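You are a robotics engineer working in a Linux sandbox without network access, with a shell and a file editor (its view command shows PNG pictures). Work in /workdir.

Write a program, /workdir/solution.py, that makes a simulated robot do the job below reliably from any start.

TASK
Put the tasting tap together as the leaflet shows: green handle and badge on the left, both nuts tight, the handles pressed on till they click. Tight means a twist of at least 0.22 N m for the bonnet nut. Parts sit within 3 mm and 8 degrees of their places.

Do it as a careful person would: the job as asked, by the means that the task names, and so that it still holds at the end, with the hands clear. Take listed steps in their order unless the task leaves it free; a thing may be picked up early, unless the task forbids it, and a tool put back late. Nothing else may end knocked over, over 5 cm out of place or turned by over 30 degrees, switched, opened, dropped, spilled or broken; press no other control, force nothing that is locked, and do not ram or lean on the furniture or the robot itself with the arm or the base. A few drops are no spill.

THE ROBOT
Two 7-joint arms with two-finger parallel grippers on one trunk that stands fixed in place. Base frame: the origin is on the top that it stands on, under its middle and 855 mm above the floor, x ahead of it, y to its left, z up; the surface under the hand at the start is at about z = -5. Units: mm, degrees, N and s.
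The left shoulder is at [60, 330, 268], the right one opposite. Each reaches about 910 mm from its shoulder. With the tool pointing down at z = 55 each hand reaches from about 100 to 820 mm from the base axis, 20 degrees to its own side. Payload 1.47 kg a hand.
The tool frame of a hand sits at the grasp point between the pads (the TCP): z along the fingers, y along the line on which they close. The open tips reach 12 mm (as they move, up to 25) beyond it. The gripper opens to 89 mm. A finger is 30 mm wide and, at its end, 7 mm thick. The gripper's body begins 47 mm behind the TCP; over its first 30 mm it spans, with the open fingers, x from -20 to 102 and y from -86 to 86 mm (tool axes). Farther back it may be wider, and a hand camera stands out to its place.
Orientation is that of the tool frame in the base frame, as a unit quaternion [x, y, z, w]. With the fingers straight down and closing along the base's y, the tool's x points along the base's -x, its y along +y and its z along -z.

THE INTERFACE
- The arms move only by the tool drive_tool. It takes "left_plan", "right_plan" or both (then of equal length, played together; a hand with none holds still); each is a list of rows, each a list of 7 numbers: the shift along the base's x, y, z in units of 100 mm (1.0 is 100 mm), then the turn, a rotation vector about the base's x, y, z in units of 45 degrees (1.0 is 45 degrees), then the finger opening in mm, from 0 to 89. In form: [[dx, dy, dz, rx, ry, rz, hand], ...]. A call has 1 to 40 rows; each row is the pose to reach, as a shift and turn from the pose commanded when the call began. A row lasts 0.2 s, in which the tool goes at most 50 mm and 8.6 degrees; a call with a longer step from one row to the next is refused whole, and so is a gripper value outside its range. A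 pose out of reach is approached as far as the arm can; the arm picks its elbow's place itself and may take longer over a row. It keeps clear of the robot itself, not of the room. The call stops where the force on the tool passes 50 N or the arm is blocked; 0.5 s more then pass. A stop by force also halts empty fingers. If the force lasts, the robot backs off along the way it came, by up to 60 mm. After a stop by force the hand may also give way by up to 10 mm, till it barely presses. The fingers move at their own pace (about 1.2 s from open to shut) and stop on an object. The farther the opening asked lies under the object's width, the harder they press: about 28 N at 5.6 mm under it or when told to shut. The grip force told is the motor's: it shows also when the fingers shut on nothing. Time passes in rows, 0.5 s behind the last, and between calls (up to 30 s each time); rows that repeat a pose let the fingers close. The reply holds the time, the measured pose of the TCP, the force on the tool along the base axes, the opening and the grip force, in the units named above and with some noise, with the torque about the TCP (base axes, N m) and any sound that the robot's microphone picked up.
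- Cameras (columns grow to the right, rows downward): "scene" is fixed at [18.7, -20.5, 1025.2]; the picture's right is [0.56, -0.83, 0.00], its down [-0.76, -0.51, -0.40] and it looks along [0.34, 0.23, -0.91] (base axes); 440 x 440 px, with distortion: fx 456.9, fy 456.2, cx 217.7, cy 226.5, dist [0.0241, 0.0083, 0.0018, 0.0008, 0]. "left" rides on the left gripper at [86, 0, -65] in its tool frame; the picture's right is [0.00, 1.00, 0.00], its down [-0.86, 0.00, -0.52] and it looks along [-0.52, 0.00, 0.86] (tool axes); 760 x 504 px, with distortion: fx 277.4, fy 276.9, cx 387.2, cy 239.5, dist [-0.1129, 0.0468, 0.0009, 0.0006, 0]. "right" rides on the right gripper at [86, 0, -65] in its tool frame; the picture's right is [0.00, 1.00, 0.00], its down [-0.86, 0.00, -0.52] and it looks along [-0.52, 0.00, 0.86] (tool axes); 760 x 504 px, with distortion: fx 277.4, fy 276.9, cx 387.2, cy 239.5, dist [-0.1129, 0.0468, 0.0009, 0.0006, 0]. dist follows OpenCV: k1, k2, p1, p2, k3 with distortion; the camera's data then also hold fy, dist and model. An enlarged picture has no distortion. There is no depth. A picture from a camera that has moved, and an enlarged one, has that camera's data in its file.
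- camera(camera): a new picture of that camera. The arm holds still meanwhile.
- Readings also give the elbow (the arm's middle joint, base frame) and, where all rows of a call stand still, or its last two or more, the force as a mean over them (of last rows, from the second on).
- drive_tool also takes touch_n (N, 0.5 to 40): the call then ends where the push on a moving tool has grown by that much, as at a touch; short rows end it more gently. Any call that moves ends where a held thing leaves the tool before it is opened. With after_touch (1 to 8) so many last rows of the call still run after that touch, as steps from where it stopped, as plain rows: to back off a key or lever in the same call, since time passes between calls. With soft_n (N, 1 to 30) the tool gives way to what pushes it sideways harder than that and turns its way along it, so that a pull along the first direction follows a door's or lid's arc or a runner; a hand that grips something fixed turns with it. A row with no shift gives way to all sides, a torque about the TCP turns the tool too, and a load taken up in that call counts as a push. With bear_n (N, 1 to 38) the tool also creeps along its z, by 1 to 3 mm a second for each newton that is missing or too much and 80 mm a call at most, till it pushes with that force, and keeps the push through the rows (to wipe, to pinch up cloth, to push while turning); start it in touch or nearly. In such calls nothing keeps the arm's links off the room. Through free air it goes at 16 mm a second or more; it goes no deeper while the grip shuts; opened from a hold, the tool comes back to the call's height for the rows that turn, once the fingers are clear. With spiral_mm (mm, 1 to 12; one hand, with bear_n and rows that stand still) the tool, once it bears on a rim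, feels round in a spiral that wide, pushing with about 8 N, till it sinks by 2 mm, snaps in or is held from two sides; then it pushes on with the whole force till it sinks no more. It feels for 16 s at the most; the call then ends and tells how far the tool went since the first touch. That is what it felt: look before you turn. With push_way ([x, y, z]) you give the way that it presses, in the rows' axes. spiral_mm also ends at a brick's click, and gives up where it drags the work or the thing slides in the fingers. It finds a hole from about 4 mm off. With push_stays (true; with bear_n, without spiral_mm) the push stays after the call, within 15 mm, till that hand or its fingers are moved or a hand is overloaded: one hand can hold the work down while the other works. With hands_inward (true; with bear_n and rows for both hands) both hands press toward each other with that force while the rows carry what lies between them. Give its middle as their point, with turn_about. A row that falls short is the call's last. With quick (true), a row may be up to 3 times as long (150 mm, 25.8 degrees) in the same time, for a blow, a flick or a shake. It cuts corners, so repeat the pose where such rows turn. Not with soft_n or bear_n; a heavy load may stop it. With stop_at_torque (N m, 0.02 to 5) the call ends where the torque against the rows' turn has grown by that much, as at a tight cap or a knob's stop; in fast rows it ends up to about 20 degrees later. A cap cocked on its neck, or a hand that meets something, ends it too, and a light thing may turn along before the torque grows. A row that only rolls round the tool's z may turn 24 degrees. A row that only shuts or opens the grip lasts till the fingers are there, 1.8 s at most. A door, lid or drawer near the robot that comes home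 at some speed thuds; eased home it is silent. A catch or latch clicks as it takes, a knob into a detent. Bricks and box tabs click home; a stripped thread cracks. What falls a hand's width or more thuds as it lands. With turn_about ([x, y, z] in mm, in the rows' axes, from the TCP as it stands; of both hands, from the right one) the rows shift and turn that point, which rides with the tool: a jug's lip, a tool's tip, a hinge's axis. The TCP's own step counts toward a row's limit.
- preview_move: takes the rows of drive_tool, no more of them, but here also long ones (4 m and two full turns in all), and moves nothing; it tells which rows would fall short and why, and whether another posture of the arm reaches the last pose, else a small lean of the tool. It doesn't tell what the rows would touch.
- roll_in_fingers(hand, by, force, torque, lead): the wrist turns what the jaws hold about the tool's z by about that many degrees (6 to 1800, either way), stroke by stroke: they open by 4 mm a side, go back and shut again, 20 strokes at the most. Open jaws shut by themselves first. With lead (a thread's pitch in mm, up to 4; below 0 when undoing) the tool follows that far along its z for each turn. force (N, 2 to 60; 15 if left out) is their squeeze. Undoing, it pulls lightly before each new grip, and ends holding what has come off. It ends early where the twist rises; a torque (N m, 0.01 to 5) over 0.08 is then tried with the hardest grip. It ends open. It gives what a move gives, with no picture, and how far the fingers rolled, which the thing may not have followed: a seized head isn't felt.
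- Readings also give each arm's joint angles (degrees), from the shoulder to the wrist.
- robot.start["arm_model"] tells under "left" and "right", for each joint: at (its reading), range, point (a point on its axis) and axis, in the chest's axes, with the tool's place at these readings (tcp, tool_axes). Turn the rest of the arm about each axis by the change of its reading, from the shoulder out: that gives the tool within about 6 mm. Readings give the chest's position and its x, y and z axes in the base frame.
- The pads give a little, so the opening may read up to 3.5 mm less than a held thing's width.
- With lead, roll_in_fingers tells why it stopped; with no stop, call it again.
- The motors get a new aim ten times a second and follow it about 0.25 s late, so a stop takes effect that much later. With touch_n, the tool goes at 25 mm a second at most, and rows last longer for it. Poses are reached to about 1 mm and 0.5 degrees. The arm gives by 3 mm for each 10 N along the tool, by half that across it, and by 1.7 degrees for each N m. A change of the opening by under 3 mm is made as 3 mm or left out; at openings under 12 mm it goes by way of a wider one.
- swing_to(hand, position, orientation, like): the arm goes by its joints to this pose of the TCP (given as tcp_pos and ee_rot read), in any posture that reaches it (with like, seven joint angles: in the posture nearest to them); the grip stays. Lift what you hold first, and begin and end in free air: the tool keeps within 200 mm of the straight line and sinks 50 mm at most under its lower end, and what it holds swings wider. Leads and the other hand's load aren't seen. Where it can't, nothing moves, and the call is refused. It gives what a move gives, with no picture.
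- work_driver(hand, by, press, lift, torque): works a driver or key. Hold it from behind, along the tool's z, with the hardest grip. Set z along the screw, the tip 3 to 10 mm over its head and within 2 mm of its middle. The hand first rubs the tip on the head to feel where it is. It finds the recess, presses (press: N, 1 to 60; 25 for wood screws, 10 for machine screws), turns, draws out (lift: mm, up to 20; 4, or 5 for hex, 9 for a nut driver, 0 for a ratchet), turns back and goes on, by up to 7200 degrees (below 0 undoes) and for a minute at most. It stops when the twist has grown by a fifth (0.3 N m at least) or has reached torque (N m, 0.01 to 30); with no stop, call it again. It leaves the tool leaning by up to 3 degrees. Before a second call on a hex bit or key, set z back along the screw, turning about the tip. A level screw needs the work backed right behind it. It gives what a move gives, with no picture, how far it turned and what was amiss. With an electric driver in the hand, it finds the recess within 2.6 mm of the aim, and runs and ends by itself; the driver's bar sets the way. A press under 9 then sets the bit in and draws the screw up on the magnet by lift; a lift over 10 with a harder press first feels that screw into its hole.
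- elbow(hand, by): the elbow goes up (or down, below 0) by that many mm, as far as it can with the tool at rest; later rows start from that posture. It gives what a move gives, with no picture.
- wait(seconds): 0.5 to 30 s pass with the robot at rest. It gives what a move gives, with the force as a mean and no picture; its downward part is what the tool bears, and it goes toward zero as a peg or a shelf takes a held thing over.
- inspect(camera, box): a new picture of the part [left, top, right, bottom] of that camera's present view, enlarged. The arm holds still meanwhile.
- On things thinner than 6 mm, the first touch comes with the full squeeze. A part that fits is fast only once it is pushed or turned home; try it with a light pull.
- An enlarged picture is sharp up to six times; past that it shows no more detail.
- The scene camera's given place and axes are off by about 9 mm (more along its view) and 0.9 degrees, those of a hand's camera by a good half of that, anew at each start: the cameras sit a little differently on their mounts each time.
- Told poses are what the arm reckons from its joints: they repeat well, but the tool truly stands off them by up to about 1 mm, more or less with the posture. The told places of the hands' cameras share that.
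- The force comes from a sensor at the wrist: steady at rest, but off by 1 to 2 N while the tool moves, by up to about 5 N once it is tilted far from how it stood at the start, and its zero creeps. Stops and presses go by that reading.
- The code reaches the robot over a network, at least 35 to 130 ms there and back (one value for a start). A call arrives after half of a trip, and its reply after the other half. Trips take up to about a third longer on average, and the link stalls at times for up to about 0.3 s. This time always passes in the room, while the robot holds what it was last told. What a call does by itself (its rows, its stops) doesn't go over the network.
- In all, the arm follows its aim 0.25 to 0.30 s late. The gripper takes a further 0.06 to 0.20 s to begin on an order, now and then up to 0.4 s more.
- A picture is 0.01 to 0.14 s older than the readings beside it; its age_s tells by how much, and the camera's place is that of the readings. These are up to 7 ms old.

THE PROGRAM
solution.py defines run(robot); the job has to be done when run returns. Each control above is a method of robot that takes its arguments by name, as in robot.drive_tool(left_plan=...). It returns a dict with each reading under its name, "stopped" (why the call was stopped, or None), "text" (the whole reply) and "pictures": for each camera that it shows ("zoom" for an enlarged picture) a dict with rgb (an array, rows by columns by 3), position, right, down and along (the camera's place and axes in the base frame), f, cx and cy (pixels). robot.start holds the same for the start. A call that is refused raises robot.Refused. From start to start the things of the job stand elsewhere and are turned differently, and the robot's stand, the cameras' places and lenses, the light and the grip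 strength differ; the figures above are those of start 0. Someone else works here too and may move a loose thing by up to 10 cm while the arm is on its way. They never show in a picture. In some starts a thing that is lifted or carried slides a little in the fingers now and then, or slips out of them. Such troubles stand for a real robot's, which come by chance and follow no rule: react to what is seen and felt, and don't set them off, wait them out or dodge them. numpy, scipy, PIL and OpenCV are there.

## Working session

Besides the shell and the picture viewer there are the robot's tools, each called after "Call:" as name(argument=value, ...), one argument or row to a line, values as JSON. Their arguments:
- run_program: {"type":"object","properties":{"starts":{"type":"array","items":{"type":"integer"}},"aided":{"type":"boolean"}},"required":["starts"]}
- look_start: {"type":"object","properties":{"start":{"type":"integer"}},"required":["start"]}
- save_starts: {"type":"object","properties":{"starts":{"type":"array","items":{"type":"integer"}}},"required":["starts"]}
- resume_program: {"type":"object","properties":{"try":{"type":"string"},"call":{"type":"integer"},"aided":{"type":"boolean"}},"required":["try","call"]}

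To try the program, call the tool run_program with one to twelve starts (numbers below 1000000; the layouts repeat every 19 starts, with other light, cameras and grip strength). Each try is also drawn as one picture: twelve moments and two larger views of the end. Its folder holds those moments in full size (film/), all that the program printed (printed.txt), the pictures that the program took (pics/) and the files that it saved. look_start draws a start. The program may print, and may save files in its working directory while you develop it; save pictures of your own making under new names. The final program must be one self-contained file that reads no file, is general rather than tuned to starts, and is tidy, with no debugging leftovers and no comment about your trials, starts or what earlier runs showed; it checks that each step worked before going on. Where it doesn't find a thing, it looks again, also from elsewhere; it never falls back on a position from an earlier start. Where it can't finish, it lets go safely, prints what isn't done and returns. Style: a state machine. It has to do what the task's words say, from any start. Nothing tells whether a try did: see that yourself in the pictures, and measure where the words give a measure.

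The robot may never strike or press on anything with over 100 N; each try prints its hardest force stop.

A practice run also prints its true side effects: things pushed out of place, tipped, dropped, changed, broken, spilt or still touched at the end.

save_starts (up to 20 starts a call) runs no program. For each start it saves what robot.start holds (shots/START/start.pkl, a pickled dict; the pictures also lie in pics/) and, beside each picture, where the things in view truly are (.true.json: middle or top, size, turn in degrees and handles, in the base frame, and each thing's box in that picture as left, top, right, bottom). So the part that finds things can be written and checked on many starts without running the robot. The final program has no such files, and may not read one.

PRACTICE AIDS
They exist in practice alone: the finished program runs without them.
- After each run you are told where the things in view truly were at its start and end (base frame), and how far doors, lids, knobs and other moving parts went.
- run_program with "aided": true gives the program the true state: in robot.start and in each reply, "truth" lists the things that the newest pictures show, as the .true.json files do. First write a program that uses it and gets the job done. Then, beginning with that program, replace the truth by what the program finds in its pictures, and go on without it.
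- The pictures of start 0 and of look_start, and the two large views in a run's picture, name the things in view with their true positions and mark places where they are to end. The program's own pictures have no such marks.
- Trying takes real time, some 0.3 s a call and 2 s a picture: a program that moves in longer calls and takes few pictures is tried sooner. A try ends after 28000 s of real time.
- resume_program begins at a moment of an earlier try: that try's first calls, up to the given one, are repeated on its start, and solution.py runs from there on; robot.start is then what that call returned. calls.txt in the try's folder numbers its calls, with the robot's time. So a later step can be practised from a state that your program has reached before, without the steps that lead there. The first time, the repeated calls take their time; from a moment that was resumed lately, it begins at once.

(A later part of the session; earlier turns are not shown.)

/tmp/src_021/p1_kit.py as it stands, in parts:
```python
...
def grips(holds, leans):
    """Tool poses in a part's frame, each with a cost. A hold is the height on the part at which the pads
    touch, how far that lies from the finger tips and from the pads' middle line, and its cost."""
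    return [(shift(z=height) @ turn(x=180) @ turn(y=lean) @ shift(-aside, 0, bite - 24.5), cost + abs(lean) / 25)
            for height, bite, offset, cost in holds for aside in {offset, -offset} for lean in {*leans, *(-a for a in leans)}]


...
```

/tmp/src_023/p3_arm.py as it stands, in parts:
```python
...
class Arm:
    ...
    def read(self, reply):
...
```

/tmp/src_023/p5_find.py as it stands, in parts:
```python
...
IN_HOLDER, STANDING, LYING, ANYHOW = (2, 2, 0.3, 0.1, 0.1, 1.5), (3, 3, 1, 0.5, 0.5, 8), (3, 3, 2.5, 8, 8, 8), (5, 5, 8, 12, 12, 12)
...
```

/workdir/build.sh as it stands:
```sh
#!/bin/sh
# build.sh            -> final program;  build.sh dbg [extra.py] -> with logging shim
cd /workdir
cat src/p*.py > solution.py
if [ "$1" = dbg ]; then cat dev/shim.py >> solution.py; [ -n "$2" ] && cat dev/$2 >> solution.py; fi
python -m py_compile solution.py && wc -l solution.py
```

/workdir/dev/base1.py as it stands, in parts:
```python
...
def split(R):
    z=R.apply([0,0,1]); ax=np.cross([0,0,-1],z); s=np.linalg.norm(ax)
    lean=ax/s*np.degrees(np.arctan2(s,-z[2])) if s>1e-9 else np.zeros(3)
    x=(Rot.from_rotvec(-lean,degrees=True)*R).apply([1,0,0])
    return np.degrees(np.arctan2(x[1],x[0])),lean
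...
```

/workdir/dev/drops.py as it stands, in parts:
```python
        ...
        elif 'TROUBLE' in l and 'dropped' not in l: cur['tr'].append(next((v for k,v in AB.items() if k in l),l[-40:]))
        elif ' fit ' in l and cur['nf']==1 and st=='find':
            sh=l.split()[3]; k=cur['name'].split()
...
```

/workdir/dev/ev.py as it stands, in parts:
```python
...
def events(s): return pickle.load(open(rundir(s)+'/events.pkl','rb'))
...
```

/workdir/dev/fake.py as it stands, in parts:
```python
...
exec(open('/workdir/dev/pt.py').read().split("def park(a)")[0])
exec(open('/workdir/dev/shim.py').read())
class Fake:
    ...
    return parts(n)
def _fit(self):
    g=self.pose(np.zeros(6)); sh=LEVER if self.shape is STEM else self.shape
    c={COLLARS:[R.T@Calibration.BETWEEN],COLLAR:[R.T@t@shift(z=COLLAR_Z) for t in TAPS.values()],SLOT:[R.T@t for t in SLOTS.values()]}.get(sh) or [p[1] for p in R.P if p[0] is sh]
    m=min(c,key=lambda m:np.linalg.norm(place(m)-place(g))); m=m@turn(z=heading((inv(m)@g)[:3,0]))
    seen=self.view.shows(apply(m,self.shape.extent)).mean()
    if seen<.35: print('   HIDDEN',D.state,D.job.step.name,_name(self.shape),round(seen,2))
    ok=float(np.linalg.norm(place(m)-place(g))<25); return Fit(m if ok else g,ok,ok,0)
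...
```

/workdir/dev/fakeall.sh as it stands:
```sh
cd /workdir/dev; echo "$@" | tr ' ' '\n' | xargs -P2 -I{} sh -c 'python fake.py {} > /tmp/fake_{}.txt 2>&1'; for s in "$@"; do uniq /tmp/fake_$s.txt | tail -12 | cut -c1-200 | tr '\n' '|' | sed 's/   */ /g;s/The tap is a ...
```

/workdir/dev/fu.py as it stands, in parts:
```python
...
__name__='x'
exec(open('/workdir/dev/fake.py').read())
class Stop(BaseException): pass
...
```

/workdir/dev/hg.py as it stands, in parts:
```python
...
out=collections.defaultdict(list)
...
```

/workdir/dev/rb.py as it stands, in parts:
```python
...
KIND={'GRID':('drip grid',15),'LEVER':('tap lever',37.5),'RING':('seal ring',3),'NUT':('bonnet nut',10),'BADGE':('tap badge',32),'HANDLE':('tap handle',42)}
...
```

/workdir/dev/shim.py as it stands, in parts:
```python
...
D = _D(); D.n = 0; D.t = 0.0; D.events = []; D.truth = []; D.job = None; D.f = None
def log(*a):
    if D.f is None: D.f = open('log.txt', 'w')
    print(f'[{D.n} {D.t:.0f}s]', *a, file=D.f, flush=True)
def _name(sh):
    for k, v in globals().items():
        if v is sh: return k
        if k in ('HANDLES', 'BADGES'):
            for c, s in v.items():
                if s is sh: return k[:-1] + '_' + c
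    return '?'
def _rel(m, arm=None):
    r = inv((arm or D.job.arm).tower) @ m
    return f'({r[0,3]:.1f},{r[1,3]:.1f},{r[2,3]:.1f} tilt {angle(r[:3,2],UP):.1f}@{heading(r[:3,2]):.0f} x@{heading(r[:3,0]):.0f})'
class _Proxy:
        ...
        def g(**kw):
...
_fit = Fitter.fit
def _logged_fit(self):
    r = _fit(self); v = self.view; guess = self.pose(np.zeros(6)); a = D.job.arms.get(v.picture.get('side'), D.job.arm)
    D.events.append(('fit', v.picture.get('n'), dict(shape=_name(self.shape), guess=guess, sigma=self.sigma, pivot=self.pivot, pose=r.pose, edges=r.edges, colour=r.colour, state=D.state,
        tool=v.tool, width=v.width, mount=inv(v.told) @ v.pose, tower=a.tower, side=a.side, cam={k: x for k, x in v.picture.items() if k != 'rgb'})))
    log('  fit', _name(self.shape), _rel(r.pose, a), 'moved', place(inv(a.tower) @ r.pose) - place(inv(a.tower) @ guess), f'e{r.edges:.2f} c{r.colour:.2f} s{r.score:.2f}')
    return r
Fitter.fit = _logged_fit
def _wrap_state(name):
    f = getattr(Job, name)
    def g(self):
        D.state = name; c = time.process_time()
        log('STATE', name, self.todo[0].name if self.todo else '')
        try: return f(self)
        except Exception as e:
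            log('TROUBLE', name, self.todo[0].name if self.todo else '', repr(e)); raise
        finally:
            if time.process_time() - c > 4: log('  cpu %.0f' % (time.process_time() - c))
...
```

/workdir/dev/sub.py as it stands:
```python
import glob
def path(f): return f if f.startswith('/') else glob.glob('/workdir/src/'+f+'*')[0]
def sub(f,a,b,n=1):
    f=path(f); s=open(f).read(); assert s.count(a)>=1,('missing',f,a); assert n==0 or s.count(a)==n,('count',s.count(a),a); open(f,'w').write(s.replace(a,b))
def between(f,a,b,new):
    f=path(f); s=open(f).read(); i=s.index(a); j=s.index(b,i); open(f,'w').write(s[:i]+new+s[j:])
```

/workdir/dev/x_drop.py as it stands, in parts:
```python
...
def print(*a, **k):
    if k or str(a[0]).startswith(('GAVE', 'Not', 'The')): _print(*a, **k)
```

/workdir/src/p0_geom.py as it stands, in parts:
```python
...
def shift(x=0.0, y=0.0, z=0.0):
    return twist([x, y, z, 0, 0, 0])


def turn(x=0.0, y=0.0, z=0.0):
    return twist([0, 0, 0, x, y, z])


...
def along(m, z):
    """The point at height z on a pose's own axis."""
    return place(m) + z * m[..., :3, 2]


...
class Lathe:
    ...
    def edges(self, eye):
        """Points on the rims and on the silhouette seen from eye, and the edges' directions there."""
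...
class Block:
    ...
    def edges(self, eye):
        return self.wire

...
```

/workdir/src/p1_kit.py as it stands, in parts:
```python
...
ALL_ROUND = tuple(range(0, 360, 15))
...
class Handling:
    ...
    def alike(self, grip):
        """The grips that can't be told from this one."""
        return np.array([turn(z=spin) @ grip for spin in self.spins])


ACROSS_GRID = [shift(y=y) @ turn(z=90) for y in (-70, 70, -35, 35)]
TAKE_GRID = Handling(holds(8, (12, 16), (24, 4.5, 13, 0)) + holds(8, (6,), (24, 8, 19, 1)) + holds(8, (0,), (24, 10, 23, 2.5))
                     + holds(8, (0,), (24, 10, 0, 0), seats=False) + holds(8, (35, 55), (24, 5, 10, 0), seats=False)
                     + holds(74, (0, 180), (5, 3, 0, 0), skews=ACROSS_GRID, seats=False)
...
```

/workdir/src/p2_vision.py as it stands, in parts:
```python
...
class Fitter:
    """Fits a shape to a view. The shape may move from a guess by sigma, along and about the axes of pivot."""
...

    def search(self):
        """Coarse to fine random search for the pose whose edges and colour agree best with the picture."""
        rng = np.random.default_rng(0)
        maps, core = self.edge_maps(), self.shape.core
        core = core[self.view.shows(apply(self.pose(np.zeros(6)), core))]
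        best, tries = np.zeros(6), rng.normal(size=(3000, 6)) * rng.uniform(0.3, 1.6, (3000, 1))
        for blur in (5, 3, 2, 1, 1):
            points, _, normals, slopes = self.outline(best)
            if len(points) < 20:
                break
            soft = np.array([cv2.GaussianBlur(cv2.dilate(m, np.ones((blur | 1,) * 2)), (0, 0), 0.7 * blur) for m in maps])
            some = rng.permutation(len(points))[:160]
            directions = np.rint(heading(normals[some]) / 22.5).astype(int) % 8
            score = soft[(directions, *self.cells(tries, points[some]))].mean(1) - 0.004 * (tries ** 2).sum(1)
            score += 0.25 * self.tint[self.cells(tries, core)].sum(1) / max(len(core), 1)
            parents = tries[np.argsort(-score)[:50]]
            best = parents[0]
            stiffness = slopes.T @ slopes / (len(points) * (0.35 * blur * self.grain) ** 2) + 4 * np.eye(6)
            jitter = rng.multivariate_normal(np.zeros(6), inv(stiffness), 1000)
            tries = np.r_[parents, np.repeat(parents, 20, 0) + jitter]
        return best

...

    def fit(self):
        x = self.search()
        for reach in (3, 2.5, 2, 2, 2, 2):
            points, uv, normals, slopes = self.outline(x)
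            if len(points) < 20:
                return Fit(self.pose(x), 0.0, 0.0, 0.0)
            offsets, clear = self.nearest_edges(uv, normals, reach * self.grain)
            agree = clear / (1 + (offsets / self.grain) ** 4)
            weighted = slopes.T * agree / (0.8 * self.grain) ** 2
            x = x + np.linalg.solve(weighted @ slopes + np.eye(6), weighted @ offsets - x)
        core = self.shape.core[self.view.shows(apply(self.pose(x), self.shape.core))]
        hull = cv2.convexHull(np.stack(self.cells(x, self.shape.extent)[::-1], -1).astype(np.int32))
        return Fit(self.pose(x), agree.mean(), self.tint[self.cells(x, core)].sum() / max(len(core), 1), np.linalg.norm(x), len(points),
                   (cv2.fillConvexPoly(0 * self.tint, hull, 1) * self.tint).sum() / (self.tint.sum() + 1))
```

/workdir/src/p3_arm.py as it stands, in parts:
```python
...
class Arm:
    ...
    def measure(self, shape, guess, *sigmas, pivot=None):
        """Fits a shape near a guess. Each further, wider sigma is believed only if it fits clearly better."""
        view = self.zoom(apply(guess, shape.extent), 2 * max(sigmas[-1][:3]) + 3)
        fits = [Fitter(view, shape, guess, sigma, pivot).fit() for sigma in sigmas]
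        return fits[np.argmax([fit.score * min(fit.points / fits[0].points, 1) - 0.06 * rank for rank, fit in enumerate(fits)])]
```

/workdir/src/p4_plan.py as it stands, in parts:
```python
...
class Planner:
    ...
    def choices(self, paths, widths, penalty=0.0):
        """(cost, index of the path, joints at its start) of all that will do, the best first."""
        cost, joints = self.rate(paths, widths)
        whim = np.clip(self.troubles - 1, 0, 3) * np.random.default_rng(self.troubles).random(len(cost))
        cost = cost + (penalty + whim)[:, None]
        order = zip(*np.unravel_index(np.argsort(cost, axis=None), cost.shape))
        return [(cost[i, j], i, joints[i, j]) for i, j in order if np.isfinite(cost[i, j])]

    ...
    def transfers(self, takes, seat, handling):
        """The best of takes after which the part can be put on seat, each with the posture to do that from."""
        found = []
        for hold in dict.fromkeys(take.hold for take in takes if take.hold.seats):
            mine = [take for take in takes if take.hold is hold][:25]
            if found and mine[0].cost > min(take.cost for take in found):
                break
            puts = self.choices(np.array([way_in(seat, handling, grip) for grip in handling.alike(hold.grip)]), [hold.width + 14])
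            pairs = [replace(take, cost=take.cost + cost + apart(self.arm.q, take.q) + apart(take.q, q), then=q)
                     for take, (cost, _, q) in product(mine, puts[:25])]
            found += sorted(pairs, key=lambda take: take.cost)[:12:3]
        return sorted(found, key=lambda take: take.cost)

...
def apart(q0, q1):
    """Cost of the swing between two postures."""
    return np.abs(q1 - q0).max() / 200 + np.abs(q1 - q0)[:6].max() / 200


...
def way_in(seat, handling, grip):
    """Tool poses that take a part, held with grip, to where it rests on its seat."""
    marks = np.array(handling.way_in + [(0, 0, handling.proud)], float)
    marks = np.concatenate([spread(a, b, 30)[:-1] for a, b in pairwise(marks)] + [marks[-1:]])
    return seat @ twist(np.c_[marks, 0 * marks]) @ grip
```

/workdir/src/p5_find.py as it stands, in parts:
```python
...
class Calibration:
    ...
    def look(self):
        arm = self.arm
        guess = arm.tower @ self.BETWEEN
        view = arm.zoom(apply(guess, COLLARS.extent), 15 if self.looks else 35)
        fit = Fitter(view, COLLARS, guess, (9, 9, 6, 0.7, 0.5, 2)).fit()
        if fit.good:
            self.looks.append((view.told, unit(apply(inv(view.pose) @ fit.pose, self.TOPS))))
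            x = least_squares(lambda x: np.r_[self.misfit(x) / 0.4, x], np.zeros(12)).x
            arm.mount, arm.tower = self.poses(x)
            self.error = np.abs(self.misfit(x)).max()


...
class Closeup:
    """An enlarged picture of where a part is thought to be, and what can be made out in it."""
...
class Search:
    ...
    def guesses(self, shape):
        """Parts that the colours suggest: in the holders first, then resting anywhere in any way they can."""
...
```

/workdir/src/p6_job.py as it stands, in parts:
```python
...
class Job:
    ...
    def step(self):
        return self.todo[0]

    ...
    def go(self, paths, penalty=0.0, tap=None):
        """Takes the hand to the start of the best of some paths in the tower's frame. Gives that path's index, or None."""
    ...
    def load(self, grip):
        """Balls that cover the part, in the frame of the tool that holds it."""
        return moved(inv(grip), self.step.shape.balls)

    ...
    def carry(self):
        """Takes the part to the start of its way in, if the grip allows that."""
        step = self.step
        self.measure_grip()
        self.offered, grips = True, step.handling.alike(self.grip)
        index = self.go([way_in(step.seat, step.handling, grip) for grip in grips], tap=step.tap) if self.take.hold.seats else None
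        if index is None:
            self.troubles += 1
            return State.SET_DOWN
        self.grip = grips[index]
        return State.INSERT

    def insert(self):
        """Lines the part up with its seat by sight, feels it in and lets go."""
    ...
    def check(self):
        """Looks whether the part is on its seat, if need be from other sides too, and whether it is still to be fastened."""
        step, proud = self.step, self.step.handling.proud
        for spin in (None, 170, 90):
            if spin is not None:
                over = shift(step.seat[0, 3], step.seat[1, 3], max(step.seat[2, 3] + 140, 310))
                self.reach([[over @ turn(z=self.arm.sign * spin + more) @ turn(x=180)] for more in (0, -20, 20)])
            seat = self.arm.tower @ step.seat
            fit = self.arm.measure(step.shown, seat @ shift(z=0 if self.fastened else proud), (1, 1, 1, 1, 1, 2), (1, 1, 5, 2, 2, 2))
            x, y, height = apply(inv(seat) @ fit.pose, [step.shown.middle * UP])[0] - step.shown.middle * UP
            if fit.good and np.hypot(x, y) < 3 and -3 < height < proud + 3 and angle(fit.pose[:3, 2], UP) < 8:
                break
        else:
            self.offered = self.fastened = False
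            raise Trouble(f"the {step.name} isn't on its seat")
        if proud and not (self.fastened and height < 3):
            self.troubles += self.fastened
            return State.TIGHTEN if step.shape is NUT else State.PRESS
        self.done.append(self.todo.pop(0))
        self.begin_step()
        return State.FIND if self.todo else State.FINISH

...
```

```bash
cd /workdir && python - <<'E'
import sys; sys.path.insert(0,'dev')
from sub import *
sub('p2','    def search(self):','    def search(self, rng):')
sub('p2','        rng = np.random.default_rng(0)\n','')
sub('p2','''    def fit(self):
        x = self.search()
''','''    def fit(self, tries=1):
        rng = np.random.default_rng(0)
        return max((self.refine(self.search(rng)) for _ in range(tries)), key=lambda fit: fit.score)

    def refine(self, x):
        """Draws the outline onto the nearest edges."""
''')
sub('p3','Fitter(view, shape, guess, sigma, pivot).fit() for','Fitter(view, shape, guess, sigma, pivot).fit(4) for')
sub('p5','(9, 9, 6, 0.7, 0.5, 2)).fit()','(9, 9, 6, 0.7, 0.5, 2)).fit(3)')
sub('/workdir/dev/shim.py','def _logged_fit(self):\n    r = _fit(self);','def _logged_fit(self, *a_):\n    r = _fit(self, *a_);')
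sub('/workdir/dev/shim.py',"state=D.state,\n","state=D.state, first=any(np.allclose(guess, g) for g in D.guesses),\n")
sub('/workdir/dev/shim.py',"    log('  fit', _name","    if D.state not in ('find', 'grasp'): log('  fit', _name")
sub('/workdir/dev/shim.py',"Fitter.fit = _logged_fit\n","""Fitter.fit = _logged_fit
D.guesses = []; _part = Closeup.part
def _logged_part(self):
    D.guesses = [g.pose for g in self.guesses]; p = _part(self); g = self.guesses[0]
    D.events.append(('part', self.view.picture.get('n'), p and (p.pose, p.sigma, p.score)))
    if p: log('  seen', _name(self.shape), _rel(p.pose), 'HRA'[(IN_HOLDER, RESTING, ANYHOW).index(p.sigma)], 's%.2f' % p.score)
    else: log('  fit', _name(self.shape), _rel(g.pose), 'none')
    return p
Closeup.part = _logged_part
""")
sub('/workdir/dev/fake.py','def _fit(self):','def _fit(self,*a):')
sub('/workdir/dev/drops.py',"elif ' fit ' in l","elif ' seen ' in l")
between('p6','        for spin in (None, 170, 90):','            seat = self.arm.tower @ step.seat','''        over = shift(step.seat[0, 3], step.seat[1, 3], max(step.seat[2, 3] + 140, 310))
        for spin in (None, 170, 90):
            if spin and self.go([[over @ turn(z=self.arm.sign * spin + more) @ turn(x=180)] for more in (0, -20, 20)]) is None:
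                continue
''')
E
grep -n "def check" -A 26 src/p6_job.py
```

```text
309:    def check(self):
310-        """Looks whether the part is on its seat, if need be from other sides too, and whether it is still to be fastened."""
311-        step, proud = self.step, self.step.handling.proud
312-        over = shift(step.seat[0, 3], step.seat[1, 3], max(step.seat[2, 3] + 140, 310))
313-        for spin in (None, 170, 90):
314-            if spin and self.go([[over @ turn(z=self.arm.sign * spin + more) @ turn(x=180)] for more in (0, -20, 20)]) is None:
315-                continue
316-            seat = self.arm.tower @ step.seat
317-            fit = self.arm.measure(step.shown, seat @ shift(z=0 if self.fastened else proud), (1, 1, 1, 1, 1, 2), (1, 1, 5, 2, 2, 2))
318-            x, y, height = apply(inv(seat) @ fit.pose, [step.shown.middle * UP])[0] - step.shown.middle * UP
319-            if fit.good and np.hypot(x, y) < 3 and -3 < height < proud + 3 and angle(fit.pose[:3, 2], UP) < 8:
320-                break
321-        else:
322-            self.offered = self.fastened = False
323-            raise Trouble(f"the {step.name} isn't on its seat")
324-        if proud and not (self.fastened and height < 3):
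325-            self.troubles += self.fastened
326-            return State.TIGHTEN if step.shape is NUT else State.PRESS
327-        self.done.append(self.todo.pop(0))
328-        self.begin_step()
329-        return State.FIND if self.todo else State.FINISH
330-
331-    def tighten(self):
332-        """Screws the nut down till the wrist feels the torque."""
333-        rest = self.step.seat @ shift(z=self.step.handling.proud)
334-        above, *_, hold = self.reach([[rest @ turn(z=spin + roll) @ shift(z=z) @ turn(x=180)
335-                                       for z, roll in ((95, 0), (28, -65), (28, 65), (28, 0))] for spin in ALL_ROUND])
```

```bash
cd /workdir; python - <<'E'
import sys; sys.argv=sys.argv[:1]
exec(open('/workdir/dev/rb.py').read())
KIND['STEM']=KIND['LEVER']; out=collections.defaultdict(list)
for r in sorted(glob.glob('/workdir/runs/02[23]_*')):
    E=pickle.load(open(r+'/events.pkl','rb')); T={e[1]:e[2] for e in E if e[0]=='truth' and e[2]}
    for e in E:
        if e[0]=='fit' and e[2]['state']=='check' and e[1] in T:
            d=e[2]; k=d['shape'].split('_')[0]; kind,z=KIND[k]
            there=any(x['name']==kind and np.linalg.norm(x['centre']-along(d['guess'],z))<8 for x in T[e[1]])
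            out[k,there].append(d['edges']-.3*(1-d['colour'])**2)
for k in sorted(out): print(k,len(out[k]),np.percentile(out[k],[0,10,50,100]))
E
sh dev/fakeall.sh 0 2 7 9 11 15 2>&1 | tail -40
```

```text
('BADGE', False) 6 [0.21 0.22 0.28 0.35]
('BADGE', True) 24 [0.65 0.72 0.87 0.93]
('GRID', False) 6 [0.09 0.09 0.19 0.26]
('GRID', True) 14 [0.59 0.66 0.77 0.84]
('HANDLE', False) 36 [-0.15 -0.08  0.08  0.32]
('HANDLE', True) 44 [0.69 0.8  0.87 0.95]
('NUT', True) 48 [0.69 0.76 0.81 0.85]
('RING', True) 42 [0.64 0.73 0.81 0.85]
('STEM', True) 30 [0.81 0.84 0.92 0.97]
0: OK| robot 653 s, cpu 44 s, calls 428|
2: HIDDEN insert green handle NUT 0.23|OK| robot 691 s, cpu 45 s, calls 433|
7: LIMIT carry green handle [-44.6 4.6 120.2 125.6 25.4 -17.2 153.8]|CARRY: the right arm stopped on its way (None)| HIDDEN insert green handle NUT 0.0|OK| robot 685 s, cpu 44 s, calls 441|
9: OK| robot 714 s, cpu 90 s, calls 457|
11: OK| robot 657 s, cpu 41 s, calls 423|
15: HIDDEN insert white handle NUT 0.0|OK| robot 720 s, cpu 102 s, calls 457|
```

```bash
cd /workdir && ./build.sh dbg && rm -rf /tmp/src_024 && cp -r src /tmp/src_024 && python -c "import solution"
```

```text
1729 solution.py
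```

Call:
run_program(
  starts=[58,60,61,64,66,69,72,75],
  aided=true,
)

```text
start 58: the program ran to its end; ended at 914 s after 474 calls; force stops 0; side effects: none; picture: runs/024_start58/film.png
truly, at the start (base frame, mm): drip grid middle [394.0, 409.0, 23.0], turned -80.0 degrees; tap lever middle [286.0, 445.0, 45.0], turned -80.0 degrees; seal ring middle [202.0, 431.0, 23.0], turned -80.0 degrees; tap badge middle [478.0, -64.0, 40.0], turned -80.0 degrees; tap lever middle [301.0, 357.0, 45.0], turned -80.0 degrees; seal ring middle [218.0, 342.0, 23.0], turned -80.0 degrees; tap badge middle [463.0, 20.0, 40.0], turned -80.0 degrees; bonnet nut middle [305.0, -10.0, 18.0], turned -102.0 degrees; tap handle middle [373.0, -108.0, 19.0], turned 27.0 degrees; bonnet nut middle [284.0, -171.0, 18.0], turned -122.0 degrees; tap handle middle [364.0, 2.0, 50.0], turned -80.0 degrees; crown cap middle [550.0, -262.0, 272.0], turned -42.0 degrees; tap tower middle [344.0, 172.0, 110.0], turned -80.0 degrees; crown cap middle [455.0, -287.0, 272.0], turned -66.0 degrees; beer bottle middle [550.0, -262.0, 136.0], turned -42.0 degrees; blue work board middle [340.0, 171.0, 16.0], turned -80.0 degrees
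truly, at the end (base frame, mm): drip grid middle [290.0, 161.0, 35.0], turned -80.0 degrees; tap lever middle [305.0, 223.0, 205.0], turned -80.0 degrees; seal ring middle [326.0, 110.0, 203.0], turned -65.0 degrees; tap badge middle [399.0, 209.0, 230.0], turned -80.0 degrees; tap lever middle [325.0, 109.0, 205.0], turned -80.0 degrees; seal ring middle [306.0, 223.0, 203.0], turned -83.0 degrees; tap badge middle [408.0, 155.0, 230.0], turned -80.0 degrees; bonnet nut middle [305.0, 223.0, 200.0], turned -44.0 degrees; tap handle middle [305.0, 223.0, 267.0], turned -83.0 degrees; bonnet nut middle [325.0, 109.0, 200.0], turned -35.0 degrees; tap handle middle [326.0, 109.0, 267.0], turned -80.0 degrees; crown cap middle [455.0, -287.0, 272.0], turned -66.0 degrees; crown cap middle [550.0, -262.0, 272.0], turned -42.0 degrees; ring pull middle [354.0, -357.0, 162.0], turned to -0.0 degrees (shut 0.0, open 85.0); beer bottle middle [455.0, -287.0, 136.0], turned -66.0 degrees; beer bottle middle [550.0, -262.0, 136.0], turned -42.0 degrees
truly, parts that move: ring pull turns from 0 (shut) to 85 (open) degrees: -0 at the start, -0 to -0 on the way, -0 at the end; right curtain slides from 0 (shut) to 806 (open) mm: 644.6 at the start, 644.6 to 644.6 on the way, 644.6 at the end
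The tap is assembled.

start 60: the program ran to its end; ended at 933 s after 507 calls; force stops 0; side effects: none; picture: runs/024_start60/film.png
truly, at the start (base frame, mm): drip grid middle [402.0, 347.0, 16.0], turned -77.0 degrees; tap lever middle [293.0, 379.0, 38.0], turned -77.0 degrees; seal ring middle [210.0, 360.0, 16.0], turned -77.0 degrees; tap badge middle [508.0, -121.0, 33.0], turned -77.0 degrees; tap lever middle [312.0, 291.0, 38.0], turned -77.0 degrees; seal ring middle [230.0, 272.0, 16.0], turned -77.0 degrees; tap badge middle [490.0, -38.0, 33.0], turned -77.0 degrees; bonnet nut middle [299.0, -81.0, 11.0], turned -77.0 degrees; tap handle middle [414.0, -178.0, 12.0], turned -89.0 degrees; bonnet nut middle [344.0, -178.0, 11.0], turned 102.0 degrees; tap handle middle [392.0, -60.0, 43.0], turned -77.0 degrees; tap tower middle [364.0, 108.0, 103.0], turned -77.0 degrees; crown cap middle [496.0, -345.0, 265.0], turned -63.0 degrees; crown cap middle [590.0, -316.0, 265.0], turned -39.0 degrees; blue work board middle [359.0, 107.0, 9.0], turned -77.0 degrees; beer bottle middle [496.0, -345.0, 129.0], turned -63.0 degrees
truly, at the end (base frame, mm): drip grid middle [311.0, 94.0, 28.0], turned -77.0 degrees; tap lever middle [322.0, 157.0, 198.0], turned -137.0 degrees; seal ring middle [349.0, 45.0, 195.0], turned -5.0 degrees; tap badge middle [417.0, 147.0, 223.0], turned -77.0 degrees; tap lever middle [348.0, 44.0, 198.0], turned -77.0 degrees; seal ring middle [322.0, 157.0, 195.0], turned -50.0 degrees; tap badge middle [429.0, 94.0, 223.0], turned -77.0 degrees; bonnet nut middle [322.0, 157.0, 192.0], turned -111.0 degrees; tap handle middle [322.0, 157.0, 260.0], turned -21.0 degrees; bonnet nut middle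 [348.0, 44.0, 192.0], turned 79.0 degrees; tap handle middle [348.0, 44.0, 260.0], turned -77.0 degrees; crown cap middle [496.0, -345.0, 265.0], turned -63.0 degrees; crown cap middle [590.0, -316.0, 265.0], turned -39.0 degrees; beer bottle middle [496.0, -345.0, 129.0], turned -63.0 degrees; beer bottle middle [590.0, -316.0, 129.0], turned -39.0 degrees; tap tower middle [364.0, 107.0, 103.0], turned -77.0 degrees
truly, parts that move: ring pull turns from 0 (shut) to 85 (open) degrees: -0 at the start, -0 to -0 on the way, -0 at the end; right curtain slides from 0 (shut) to 806 (open) mm: 644.6 at the start, 644.6 to 644.6 on the way, 644.6 at the end
The tap is assembled.

start 61: the program ran to its end; ended at 873 s after 463 calls; force stops 0; side effects: none; picture: runs/024_start61/film.png
truly, at the start (base frame, mm): drip grid middle [471.0, 302.0, 14.0], turned -87.0 degrees; tap lever middle [368.0, 352.0, 37.0], turned -87.0 degrees; seal ring middle [283.0, 348.0, 14.0], turned -87.0 degrees; tap badge middle [495.0, -177.0, 31.0], turned -87.0 degrees; tap lever middle [372.0, 262.0, 37.0], turned -87.0 degrees; seal ring middle [288.0, 258.0, 14.0], turned -87.0 degrees; tap badge middle [491.0, -92.0, 31.0], turned -87.0 degrees; bonnet nut middle [296.0, -102.0, 9.0], turned -87.0 degrees; tap handle middle [396.0, -182.0, 41.0], turned -87.0 degrees; bonnet nut middle [365.0, -274.0, 8.0], turned -164.0 degrees; tap handle middle [391.0, -97.0, 41.0], turned -87.0 degrees; tap tower middle [392.0, 73.0, 101.0], turned -87.0 degrees; crown cap middle [445.0, -396.0, 263.0], turned -73.0 degrees; crown cap middle [542.0, -383.0, 263.0], turned -49.0 degrees; tap leaflet middle [654.0, 227.0, 123.0], turned -86.0 degrees; blue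 work board middle [387.0, 73.0, 8.0], turned -87.0 degrees
truly, at the end (base frame, mm): drip grid middle [337.0, 71.0, 26.0], turned -87.0 degrees; tap lever middle [359.0, 129.0, 197.0], turned -147.0 degrees; seal ring middle [366.0, 14.0, 194.0], turned -73.0 degrees; tap badge middle [451.0, 103.0, 221.0], turned -87.0 degrees; tap lever middle [366.0, 13.0, 197.0], turned -147.0 degrees; seal ring middle [359.0, 129.0, 194.0], turned -69.0 degrees; tap badge middle [453.0, 49.0, 221.0], turned -87.0 degrees; bonnet nut middle [359.0, 129.0, 191.0], turned -33.0 degrees; tap handle middle [359.0, 129.0, 258.0], turned -57.0 degrees; bonnet nut middle [365.0, 14.0, 191.0], turned -78.0 degrees; tap handle middle [366.0, 13.0, 258.0], turned -87.0 degrees; crown cap middle [445.0, -396.0, 263.0], turned -73.0 degrees; crown cap middle [542.0, -383.0, 263.0], turned -49.0 degrees; crown cap middle [480.0, -528.0, 263.0], turned -95.0 degrees; crown cap middle [572.0, -502.0, 263.0], turned -109.0 degrees; crown cap middle [651.0, -448.0, 263.0], turned -75.0 degrees
truly, parts that move: right curtain slides from 0 (shut) to 806 (open) mm: 644.6 at the start, 644.6 to 644.6 on the way, 644.6 at the end; ring pull turns from 0 (shut) to 85 (open) degrees: -0 at the start, -0 to -0 on the way, -0 at the end
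The tap is assembled.

start 64: the simulator could not run this start; take another

start 66: the program ran to its end; ended at 1121 s after 569 calls; force stops 0; side effects: none; picture: runs/024_start66/film.png
truly, at the start (base frame, mm): drip grid middle [451.0, 237.0, 23.0], turned -97.0 degrees; tap lever middle [358.0, 304.0, 46.0], turned -97.0 degrees; seal ring middle [274.0, 315.0, 23.0], turned -97.0 degrees; tap badge middle [390.0, -239.0, 40.0], turned -97.0 degrees; tap lever middle [347.0, 215.0, 46.0], turned -97.0 degrees; seal ring middle [263.0, 226.0, 23.0], turned -97.0 degrees; tap badge middle [400.0, -155.0, 40.0], turned -97.0 degrees; bonnet nut middle [207.0, -130.0, 18.0], turned -97.0 degrees; tap handle middle [326.0, -246.0, 20.0], turned 8.0 degrees; bonnet nut middle [197.0, -279.0, 18.0], turned -110.0 degrees; tap handle middle [313.0, -116.0, 20.0], turned 18.0 degrees; tap tower middle [333.0, 25.0, 110.0], turned -97.0 degrees; crown cap middle [399.0, -450.0, 272.0], turned -59.0 degrees; crown cap middle [301.0, -446.0, 272.0], turned -83.0 degrees; blue work board middle [328.0, 26.0, 17.0], turned -97.0 degrees; beer bottle middle [399.0, -450.0, 137.0], turned -59.0 degrees
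truly, at the end (base frame, mm): drip grid middle [279.0, 32.0, 35.0], turned -97.0 degrees; tap lever middle [310.0, 86.0, 206.0], turned -157.0 degrees; seal ring middle [296.0, -29.0, 203.0], turned -81.0 degrees; tap badge middle [396.0, 44.0, 230.0], turned -97.0 degrees; tap lever middle [295.0, -29.0, 206.0], turned -156.0 degrees; seal ring middle [310.0, 86.0, 203.0], turned -80.0 degrees; tap badge middle [389.0, -10.0, 230.0], turned -97.0 degrees; bonnet nut middle [310.0, 86.0, 200.0], turned -135.0 degrees; tap handle middle [310.0, 86.0, 267.0], turned -161.0 degrees; bonnet nut middle [296.0, -29.0, 200.0], turned -156.0 degrees; tap handle middle [295.0, -29.0, 267.0], turned -115.0 degrees; crown cap middle [301.0, -446.0, 272.0], turned -83.0 degrees; crown cap middle [399.0, -450.0, 272.0], turned -59.0 degrees; crown cap middle [312.0, -582.0, 272.0], turned -105.0 degrees; crown cap middle [407.0, -572.0, 272.0], turned -119.0 degrees; crown cap middle [495.0, -533.0, 272.0], turned -85.0 degrees
truly, parts that move: right curtain slides from 0 (shut) to 806 (open) mm: 644.6 at the start, 644.6 to 644.6 on the way, 644.6 at the end; ring pull turns from 0 (shut) to 85 (open) degrees: -0 at the start, -0 to -0 on the way, -0 at the end
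The tap is assembled.

start 69: the program ran to its end; ended at 905 s after 507 calls; force stops 0; side effects: none; picture: runs/024_start69/film.png
truly, at the start (base frame, mm): drip grid middle [456.0, 252.0, 18.0], turned -97.0 degrees; tap lever middle [364.0, 319.0, 40.0], turned -97.0 degrees; seal ring middle [279.0, 330.0, 18.0], turned -97.0 degrees; tap badge middle [397.0, -224.0, 35.0], turned -97.0 degrees; tap lever middle [353.0, 230.0, 40.0], turned -97.0 degrees; seal ring middle [268.0, 240.0, 18.0], turned -97.0 degrees; tap badge middle [408.0, -140.0, 35.0], turned -97.0 degrees; bonnet nut middle [214.0, -116.0, 13.0], turned -97.0 degrees; tap handle middle [298.0, -212.0, 45.0], turned -97.0 degrees; bonnet nut middle [263.0, -304.0, 9.0], turned 61.0 degrees; tap handle middle [308.0, -127.0, 45.0], turned -97.0 degrees; crown cap middle [310.0, -431.0, 267.0], turned -83.0 degrees; crown cap middle [408.0, -435.0, 267.0], turned -59.0 degrees; tap tower middle [339.0, 40.0, 105.0], turned -97.0 degrees; beer bottle middle [310.0, -431.0, 131.0], turned -83.0 degrees; beer bottle middle [408.0, -435.0, 131.0], turned -59.0 degrees
truly, at the end (base frame, mm): drip grid middle [285.0, 47.0, 30.0], turned -97.0 degrees; tap lever middle [317.0, 101.0, 200.0], turned -145.0 degrees; tap badge middle [402.0, 59.0, 225.0], turned 83.0 degrees; tap lever middle [302.0, -14.0, 200.0], turned -173.0 degrees; tap badge middle [396.0, 6.0, 225.0], turned -97.0 degrees; bonnet nut middle [317.0, 101.0, 195.0], turned -39.0 degrees; tap handle middle [317.0, 101.0, 262.0], turned -3.0 degrees; bonnet nut middle [302.0, -14.0, 195.0], turned -41.0 degrees; tap handle middle [303.0, -14.0, 262.0], turned -67.0 degrees; crown cap middle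 [408.0, -435.0, 267.0], turned -59.0 degrees; ring pull middle [192.0, -468.0, 157.0], turned to -0.0 degrees (shut 0.0, open 85.0); beer bottle middle [310.0, -431.0, 131.0], turned -83.0 degrees; beer bottle middle [408.0, -435.0, 131.0], turned -59.0 degrees; tap tower middle [339.0, 40.0, 105.0], turned -97.0 degrees; tap leaflet middle [627.0, 188.0, 126.0], turned -99.0 degrees; right curtain middle [226.0, 662.0, 353.0], slid to 644.6 (shut 0.0, open 806.0)
truly, parts that move: ring pull turns from 0 (shut) to 85 (open) degrees: -0 at the start, -0 to -0 on the way, -0 at the end; right curtain slides from 0 (shut) to 806 (open) mm: 644.6 at the start, 644.6 to 644.6 on the way, 644.6 at the end
The tap is assembled.

start 72: the program ran to its end; ended at 997 s after 508 calls; force stops 0; side effects: none; picture: runs/024_start72/film.png
truly, at the start (base frame, mm): drip grid middle [397.0, 325.0, 19.0], turned -85.0 degrees; tap lever middle [293.0, 370.0, 41.0], turned -85.0 degrees; seal ring middle [208.0, 362.0, 19.0], turned -85.0 degrees; tap badge middle [443.0, -153.0, 36.0], turned -85.0 degrees; tap lever middle [301.0, 281.0, 41.0], turned -85.0 degrees; seal ring middle [217.0, 273.0, 19.0], turned -85.0 degrees; tap badge middle [435.0, -68.0, 36.0], turned -85.0 degrees; bonnet nut middle [280.0, -64.0, 14.0], turned 151.0 degrees; tap handle middle [431.0, -312.0, 7.0], turned 102.0 degrees; bonnet nut middle [278.0, -226.0, 14.0], turned -69.0 degrees; tap handle middle [349.0, -64.0, 16.0], turned -74.0 degrees; tap tower middle [329.0, 93.0, 106.0], turned -85.0 degrees; crown cap middle [402.0, -373.0, 268.0], turned -71.0 degrees; crown cap middle [499.0, -356.0, 268.0], turned -47.0 degrees; blue work board middle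 [324.0, 92.0, 12.0], turned -85.0 degrees; beer bottle middle [402.0, -373.0, 132.0], turned -71.0 degrees
truly, at the end (base frame, mm): drip grid middle [274.0, 88.0, 31.0], turned -85.0 degrees; seal ring middle [293.0, 148.0, 199.0], turned -80.0 degrees; tap badge middle [387.0, 125.0, 226.0], turned -85.0 degrees; tap lever middle [305.0, 32.0, 201.0], turned -84.0 degrees; seal ring middle [305.0, 32.0, 199.0], turned -58.0 degrees; tap badge middle [392.0, 71.0, 226.0], turned -85.0 degrees; bonnet nut middle [294.0, 148.0, 196.0], turned 134.0 degrees; tap handle middle [293.0, 147.0, 263.0], turned -154.0 degrees; bonnet nut middle [305.0, 32.0, 196.0], turned 1.0 degrees; tap handle middle [305.0, 32.0, 263.0], turned -37.0 degrees; crown cap middle [402.0, -374.0, 268.0], turned -71.0 degrees; crown cap middle [499.0, -356.0, 268.0], turned -47.0 degrees; crown cap middle [443.0, -505.0, 268.0], turned -93.0 degrees; crown cap middle [533.0, -474.0, 268.0], turned -107.0 degrees; crown cap middle [610.0, -416.0, 268.0], turned -73.0 degrees; ring pull middle [295.0, -435.0, 159.0], turned to -0.0 degrees (shut 0.0, open 85.0)
truly, parts that move: right curtain slides from 0 (shut) to 806 (open) mm: 644.6 at the start, 644.6 to 644.6 on the way, 644.6 at the end; ring pull turns from 0 (shut) to 85 (open) degrees: -0 at the start, -0 to -0 on the way, -0 at the end
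The tap is assembled.

start 75: the program ran to its end; ended at 877 s after 481 calls; force stops 0; side effects: none; picture: runs/024_start75/film.png
truly, at the start (base frame, mm): drip grid middle [389.0, 407.0, 24.0], turned -79.0 degrees; tap lever middle [280.0, 441.0, 46.0], turned -79.0 degrees; seal ring middle [196.0, 425.0, 24.0], turned -79.0 degrees; tap badge middle [482.0, -64.0, 41.0], turned -79.0 degrees; tap lever middle [297.0, 353.0, 46.0], turned -79.0 degrees; seal ring middle [214.0, 337.0, 24.0], turned -79.0 degrees; tap badge middle [465.0, 19.0, 41.0], turned -79.0 degrees; bonnet nut middle [311.0, -13.0, 19.0], turned -8.0 degrees; tap handle middle [471.0, -136.0, 20.0], turned -136.0 degrees; bonnet nut middle [338.0, -175.0, 19.0], turned 63.0 degrees; tap handle middle [367.0, 0.0, 51.0], turned -79.0 degrees; tap leaflet middle [558.0, 400.0, 132.0], turned -79.0 degrees; crown cap middle [464.0, -288.0, 273.0], turned -65.0 degrees; tap tower middle [344.0, 169.0, 111.0], turned -79.0 degrees; crown cap middle [558.0, -261.0, 273.0], turned -41.0 degrees; blue work board middle [339.0, 168.0, 17.0], turned -79.0 degrees
truly, at the end (base frame, mm): drip grid middle [290.0, 158.0, 36.0], turned -79.0 degrees; tap lever middle [304.0, 220.0, 206.0], turned -79.0 degrees; tap badge middle [398.0, 206.0, 231.0], turned -79.0 degrees; tap lever middle [326.0, 106.0, 206.0], turned -78.0 degrees; seal ring middle [327.0, 106.0, 204.0], turned -82.0 degrees; tap badge middle [408.0, 153.0, 231.0], turned -79.0 degrees; bonnet nut middle [303.0, 220.0, 201.0], turned 51.0 degrees; tap handle middle [304.0, 220.0, 268.0], turned -15.0 degrees; bonnet nut middle [326.0, 106.0, 201.0], turned 133.0 degrees; tap handle middle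 [326.0, 106.0, 268.0], turned -79.0 degrees; crown cap middle [464.0, -288.0, 273.0], turned -65.0 degrees; crown cap middle [558.0, -261.0, 273.0], turned -41.0 degrees; crown cap middle [518.0, -414.0, 273.0], turned -87.0 degrees; crown cap middle [604.0, -374.0, 273.0], turned -101.0 degrees; crown cap middle [675.0, -309.0, 273.0], turned -67.0 degrees; ring pull middle [364.0, -360.0, 163.0], turned to -0.0 degrees (shut 0.0, open 85.0)
truly, parts that move: right curtain slides from 0 (shut) to 806 (open) mm: 644.6 at the start, 644.6 to 644.6 on the way, 644.6 at the end; ring pull turns from 0 (shut) to 85 (open) degrees: -0 at the start, -0 to -0 on the way, -0 at the end
The tap is assembled.
```

```bash
cd /workdir; ls runs/024_start69 runs/024_start69/film | tr '\n' ' '
```

```text
runs/024_start69: calls.txt events.pkl film film.png log.txt pics printed.txt solution.py  runs/024_start69/film: 00_0s.png 01_26s.png 02_72s.png 03_97s.png 04_124s.png 05_179s.png 06_227s.png 07_316s.png 08_399s.png 09_557s.png 10_832s.png 11_905s.png 
```

View /workdir/runs/024_start69/film.png

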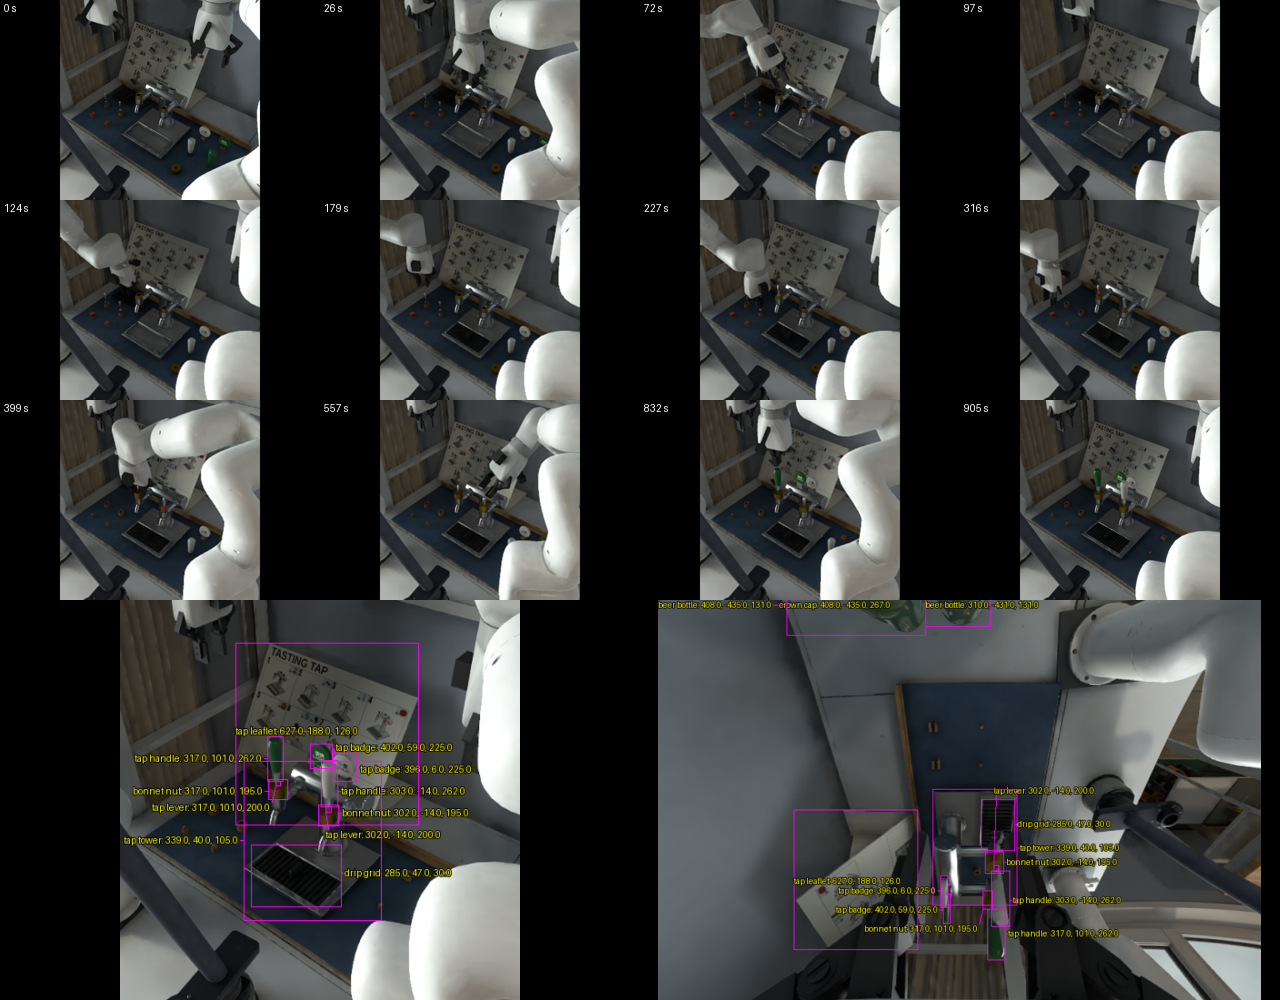

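```bash
cd /workdir && python - <<'E'
import sys; sys.path.insert(0,'dev')
from sub import *
sub('p1','''        return np.array([turn(z=spin) @ grip for spin in self.spins])
''','''        return np.array([turn(z=spin) @ grip for spin in self.spins])

    def reversal(self, grips, taken):
        """A cost for putting a part that isn't round in with its back to the front."""
        return 4.0 * (self.spins != ALL_ROUND) * (np.abs(grips - taken).max((-1, -2)) > 0.1)
''')
between('p4','            puts = self.choices(','            found += sorted(pairs','''            grips = handling.alike(hold.grip)
            puts = self.choices(np.array([way_in(seat, handling, grip) for grip in grips]), [hold.width + 14])
            pairs = [replace(take, then=q, cost=take.cost + cost + handling.reversal(grips[i], take.grip)
                             + apart(self.arm.q, take.q) + apart(take.q, q)) for take, (cost, i, q) in product(mine, puts[:25])]
''')
sub('p6','''        index = self.go([way_in(step.seat, step.handling, grip) for grip in grips], tap=step.tap) if self.take.hold.seats else None
''','''        ways = [way_in(step.seat, step.handling, grip) for grip in grips]
        index = self.go(ways, step.handling.reversal(grips, self.grip), step.tap) if self.take.hold.seats else None
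''')
E
sh dev/fakeall.sh 0 1 7 12 17 18 2>&1 | tail; for n in 0 1 7 12 17 18; do grep -A3 "STATE insert.*\(badge\|grid\)" /tmp/fake/$n/log.txt | grep -o "fit [BG].*x@-\?[0-9]*" | sed 's/(.*x@/ /' | tr '\n' ' '; echo; done; ./build.sh dbg x_drop.py; rm -rf /tmp/src_025; cp -r src /tmp/src_025
```

```text
0: OK| robot 653 s, cpu 41 s, calls 428|
1: HIDDEN insert green handle NUT 0.0|OK| robot 662 s, cpu 44 s, calls 431|
7: LIMIT carry green handle [-44.6 4.6 120.2 125.6 25.4 -17.2 153.8]|CARRY: the right arm stopped on its way (None)| HIDDEN insert green handle NUT 0.0|OK| robot 685 s, cpu 43 s, calls 441|
12: OK| robot 661 s, cpu 43 s, calls 423|
17: OK| robot 657 s, cpu 46 s, calls 421|
18: HIDDEN insert green handle NUT 0.23|OK| robot 666 s, cpu 42 s, calls 432|
fit GRID  -0 fit GRID  -0 fit BADGE_green  -0 fit BADGE_green  -0 fit BADGE_white  -0 fit BADGE_white  -0 
fit GRID  -0 fit GRID  -0 fit BADGE_green  -0 fit BADGE_green  -0 fit BADGE_white  -0 fit BADGE_white  -0 
fit GRID  0 fit GRID  0 fit BADGE_green  -0 fit BADGE_green  -0 fit BADGE_white  -0 fit BADGE_white  -0 
fit GRID  -0 fit GRID  -0 fit BADGE_green  -0 fit BADGE_green  -0 fit BADGE_white  -0 fit BADGE_white  -0 
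fit GRID  -0 fit GRID  -0 fit BADGE_green  -0 fit BADGE_green  -0 fit BADGE_white  -0 fit BADGE_white  -0 
fit GRID  -0 fit GRID  -0 fit BADGE_green  -0 fit BADGE_green  -0 fit BADGE_white  -0 fit BADGE_white  -0 
1768 solution.py
```

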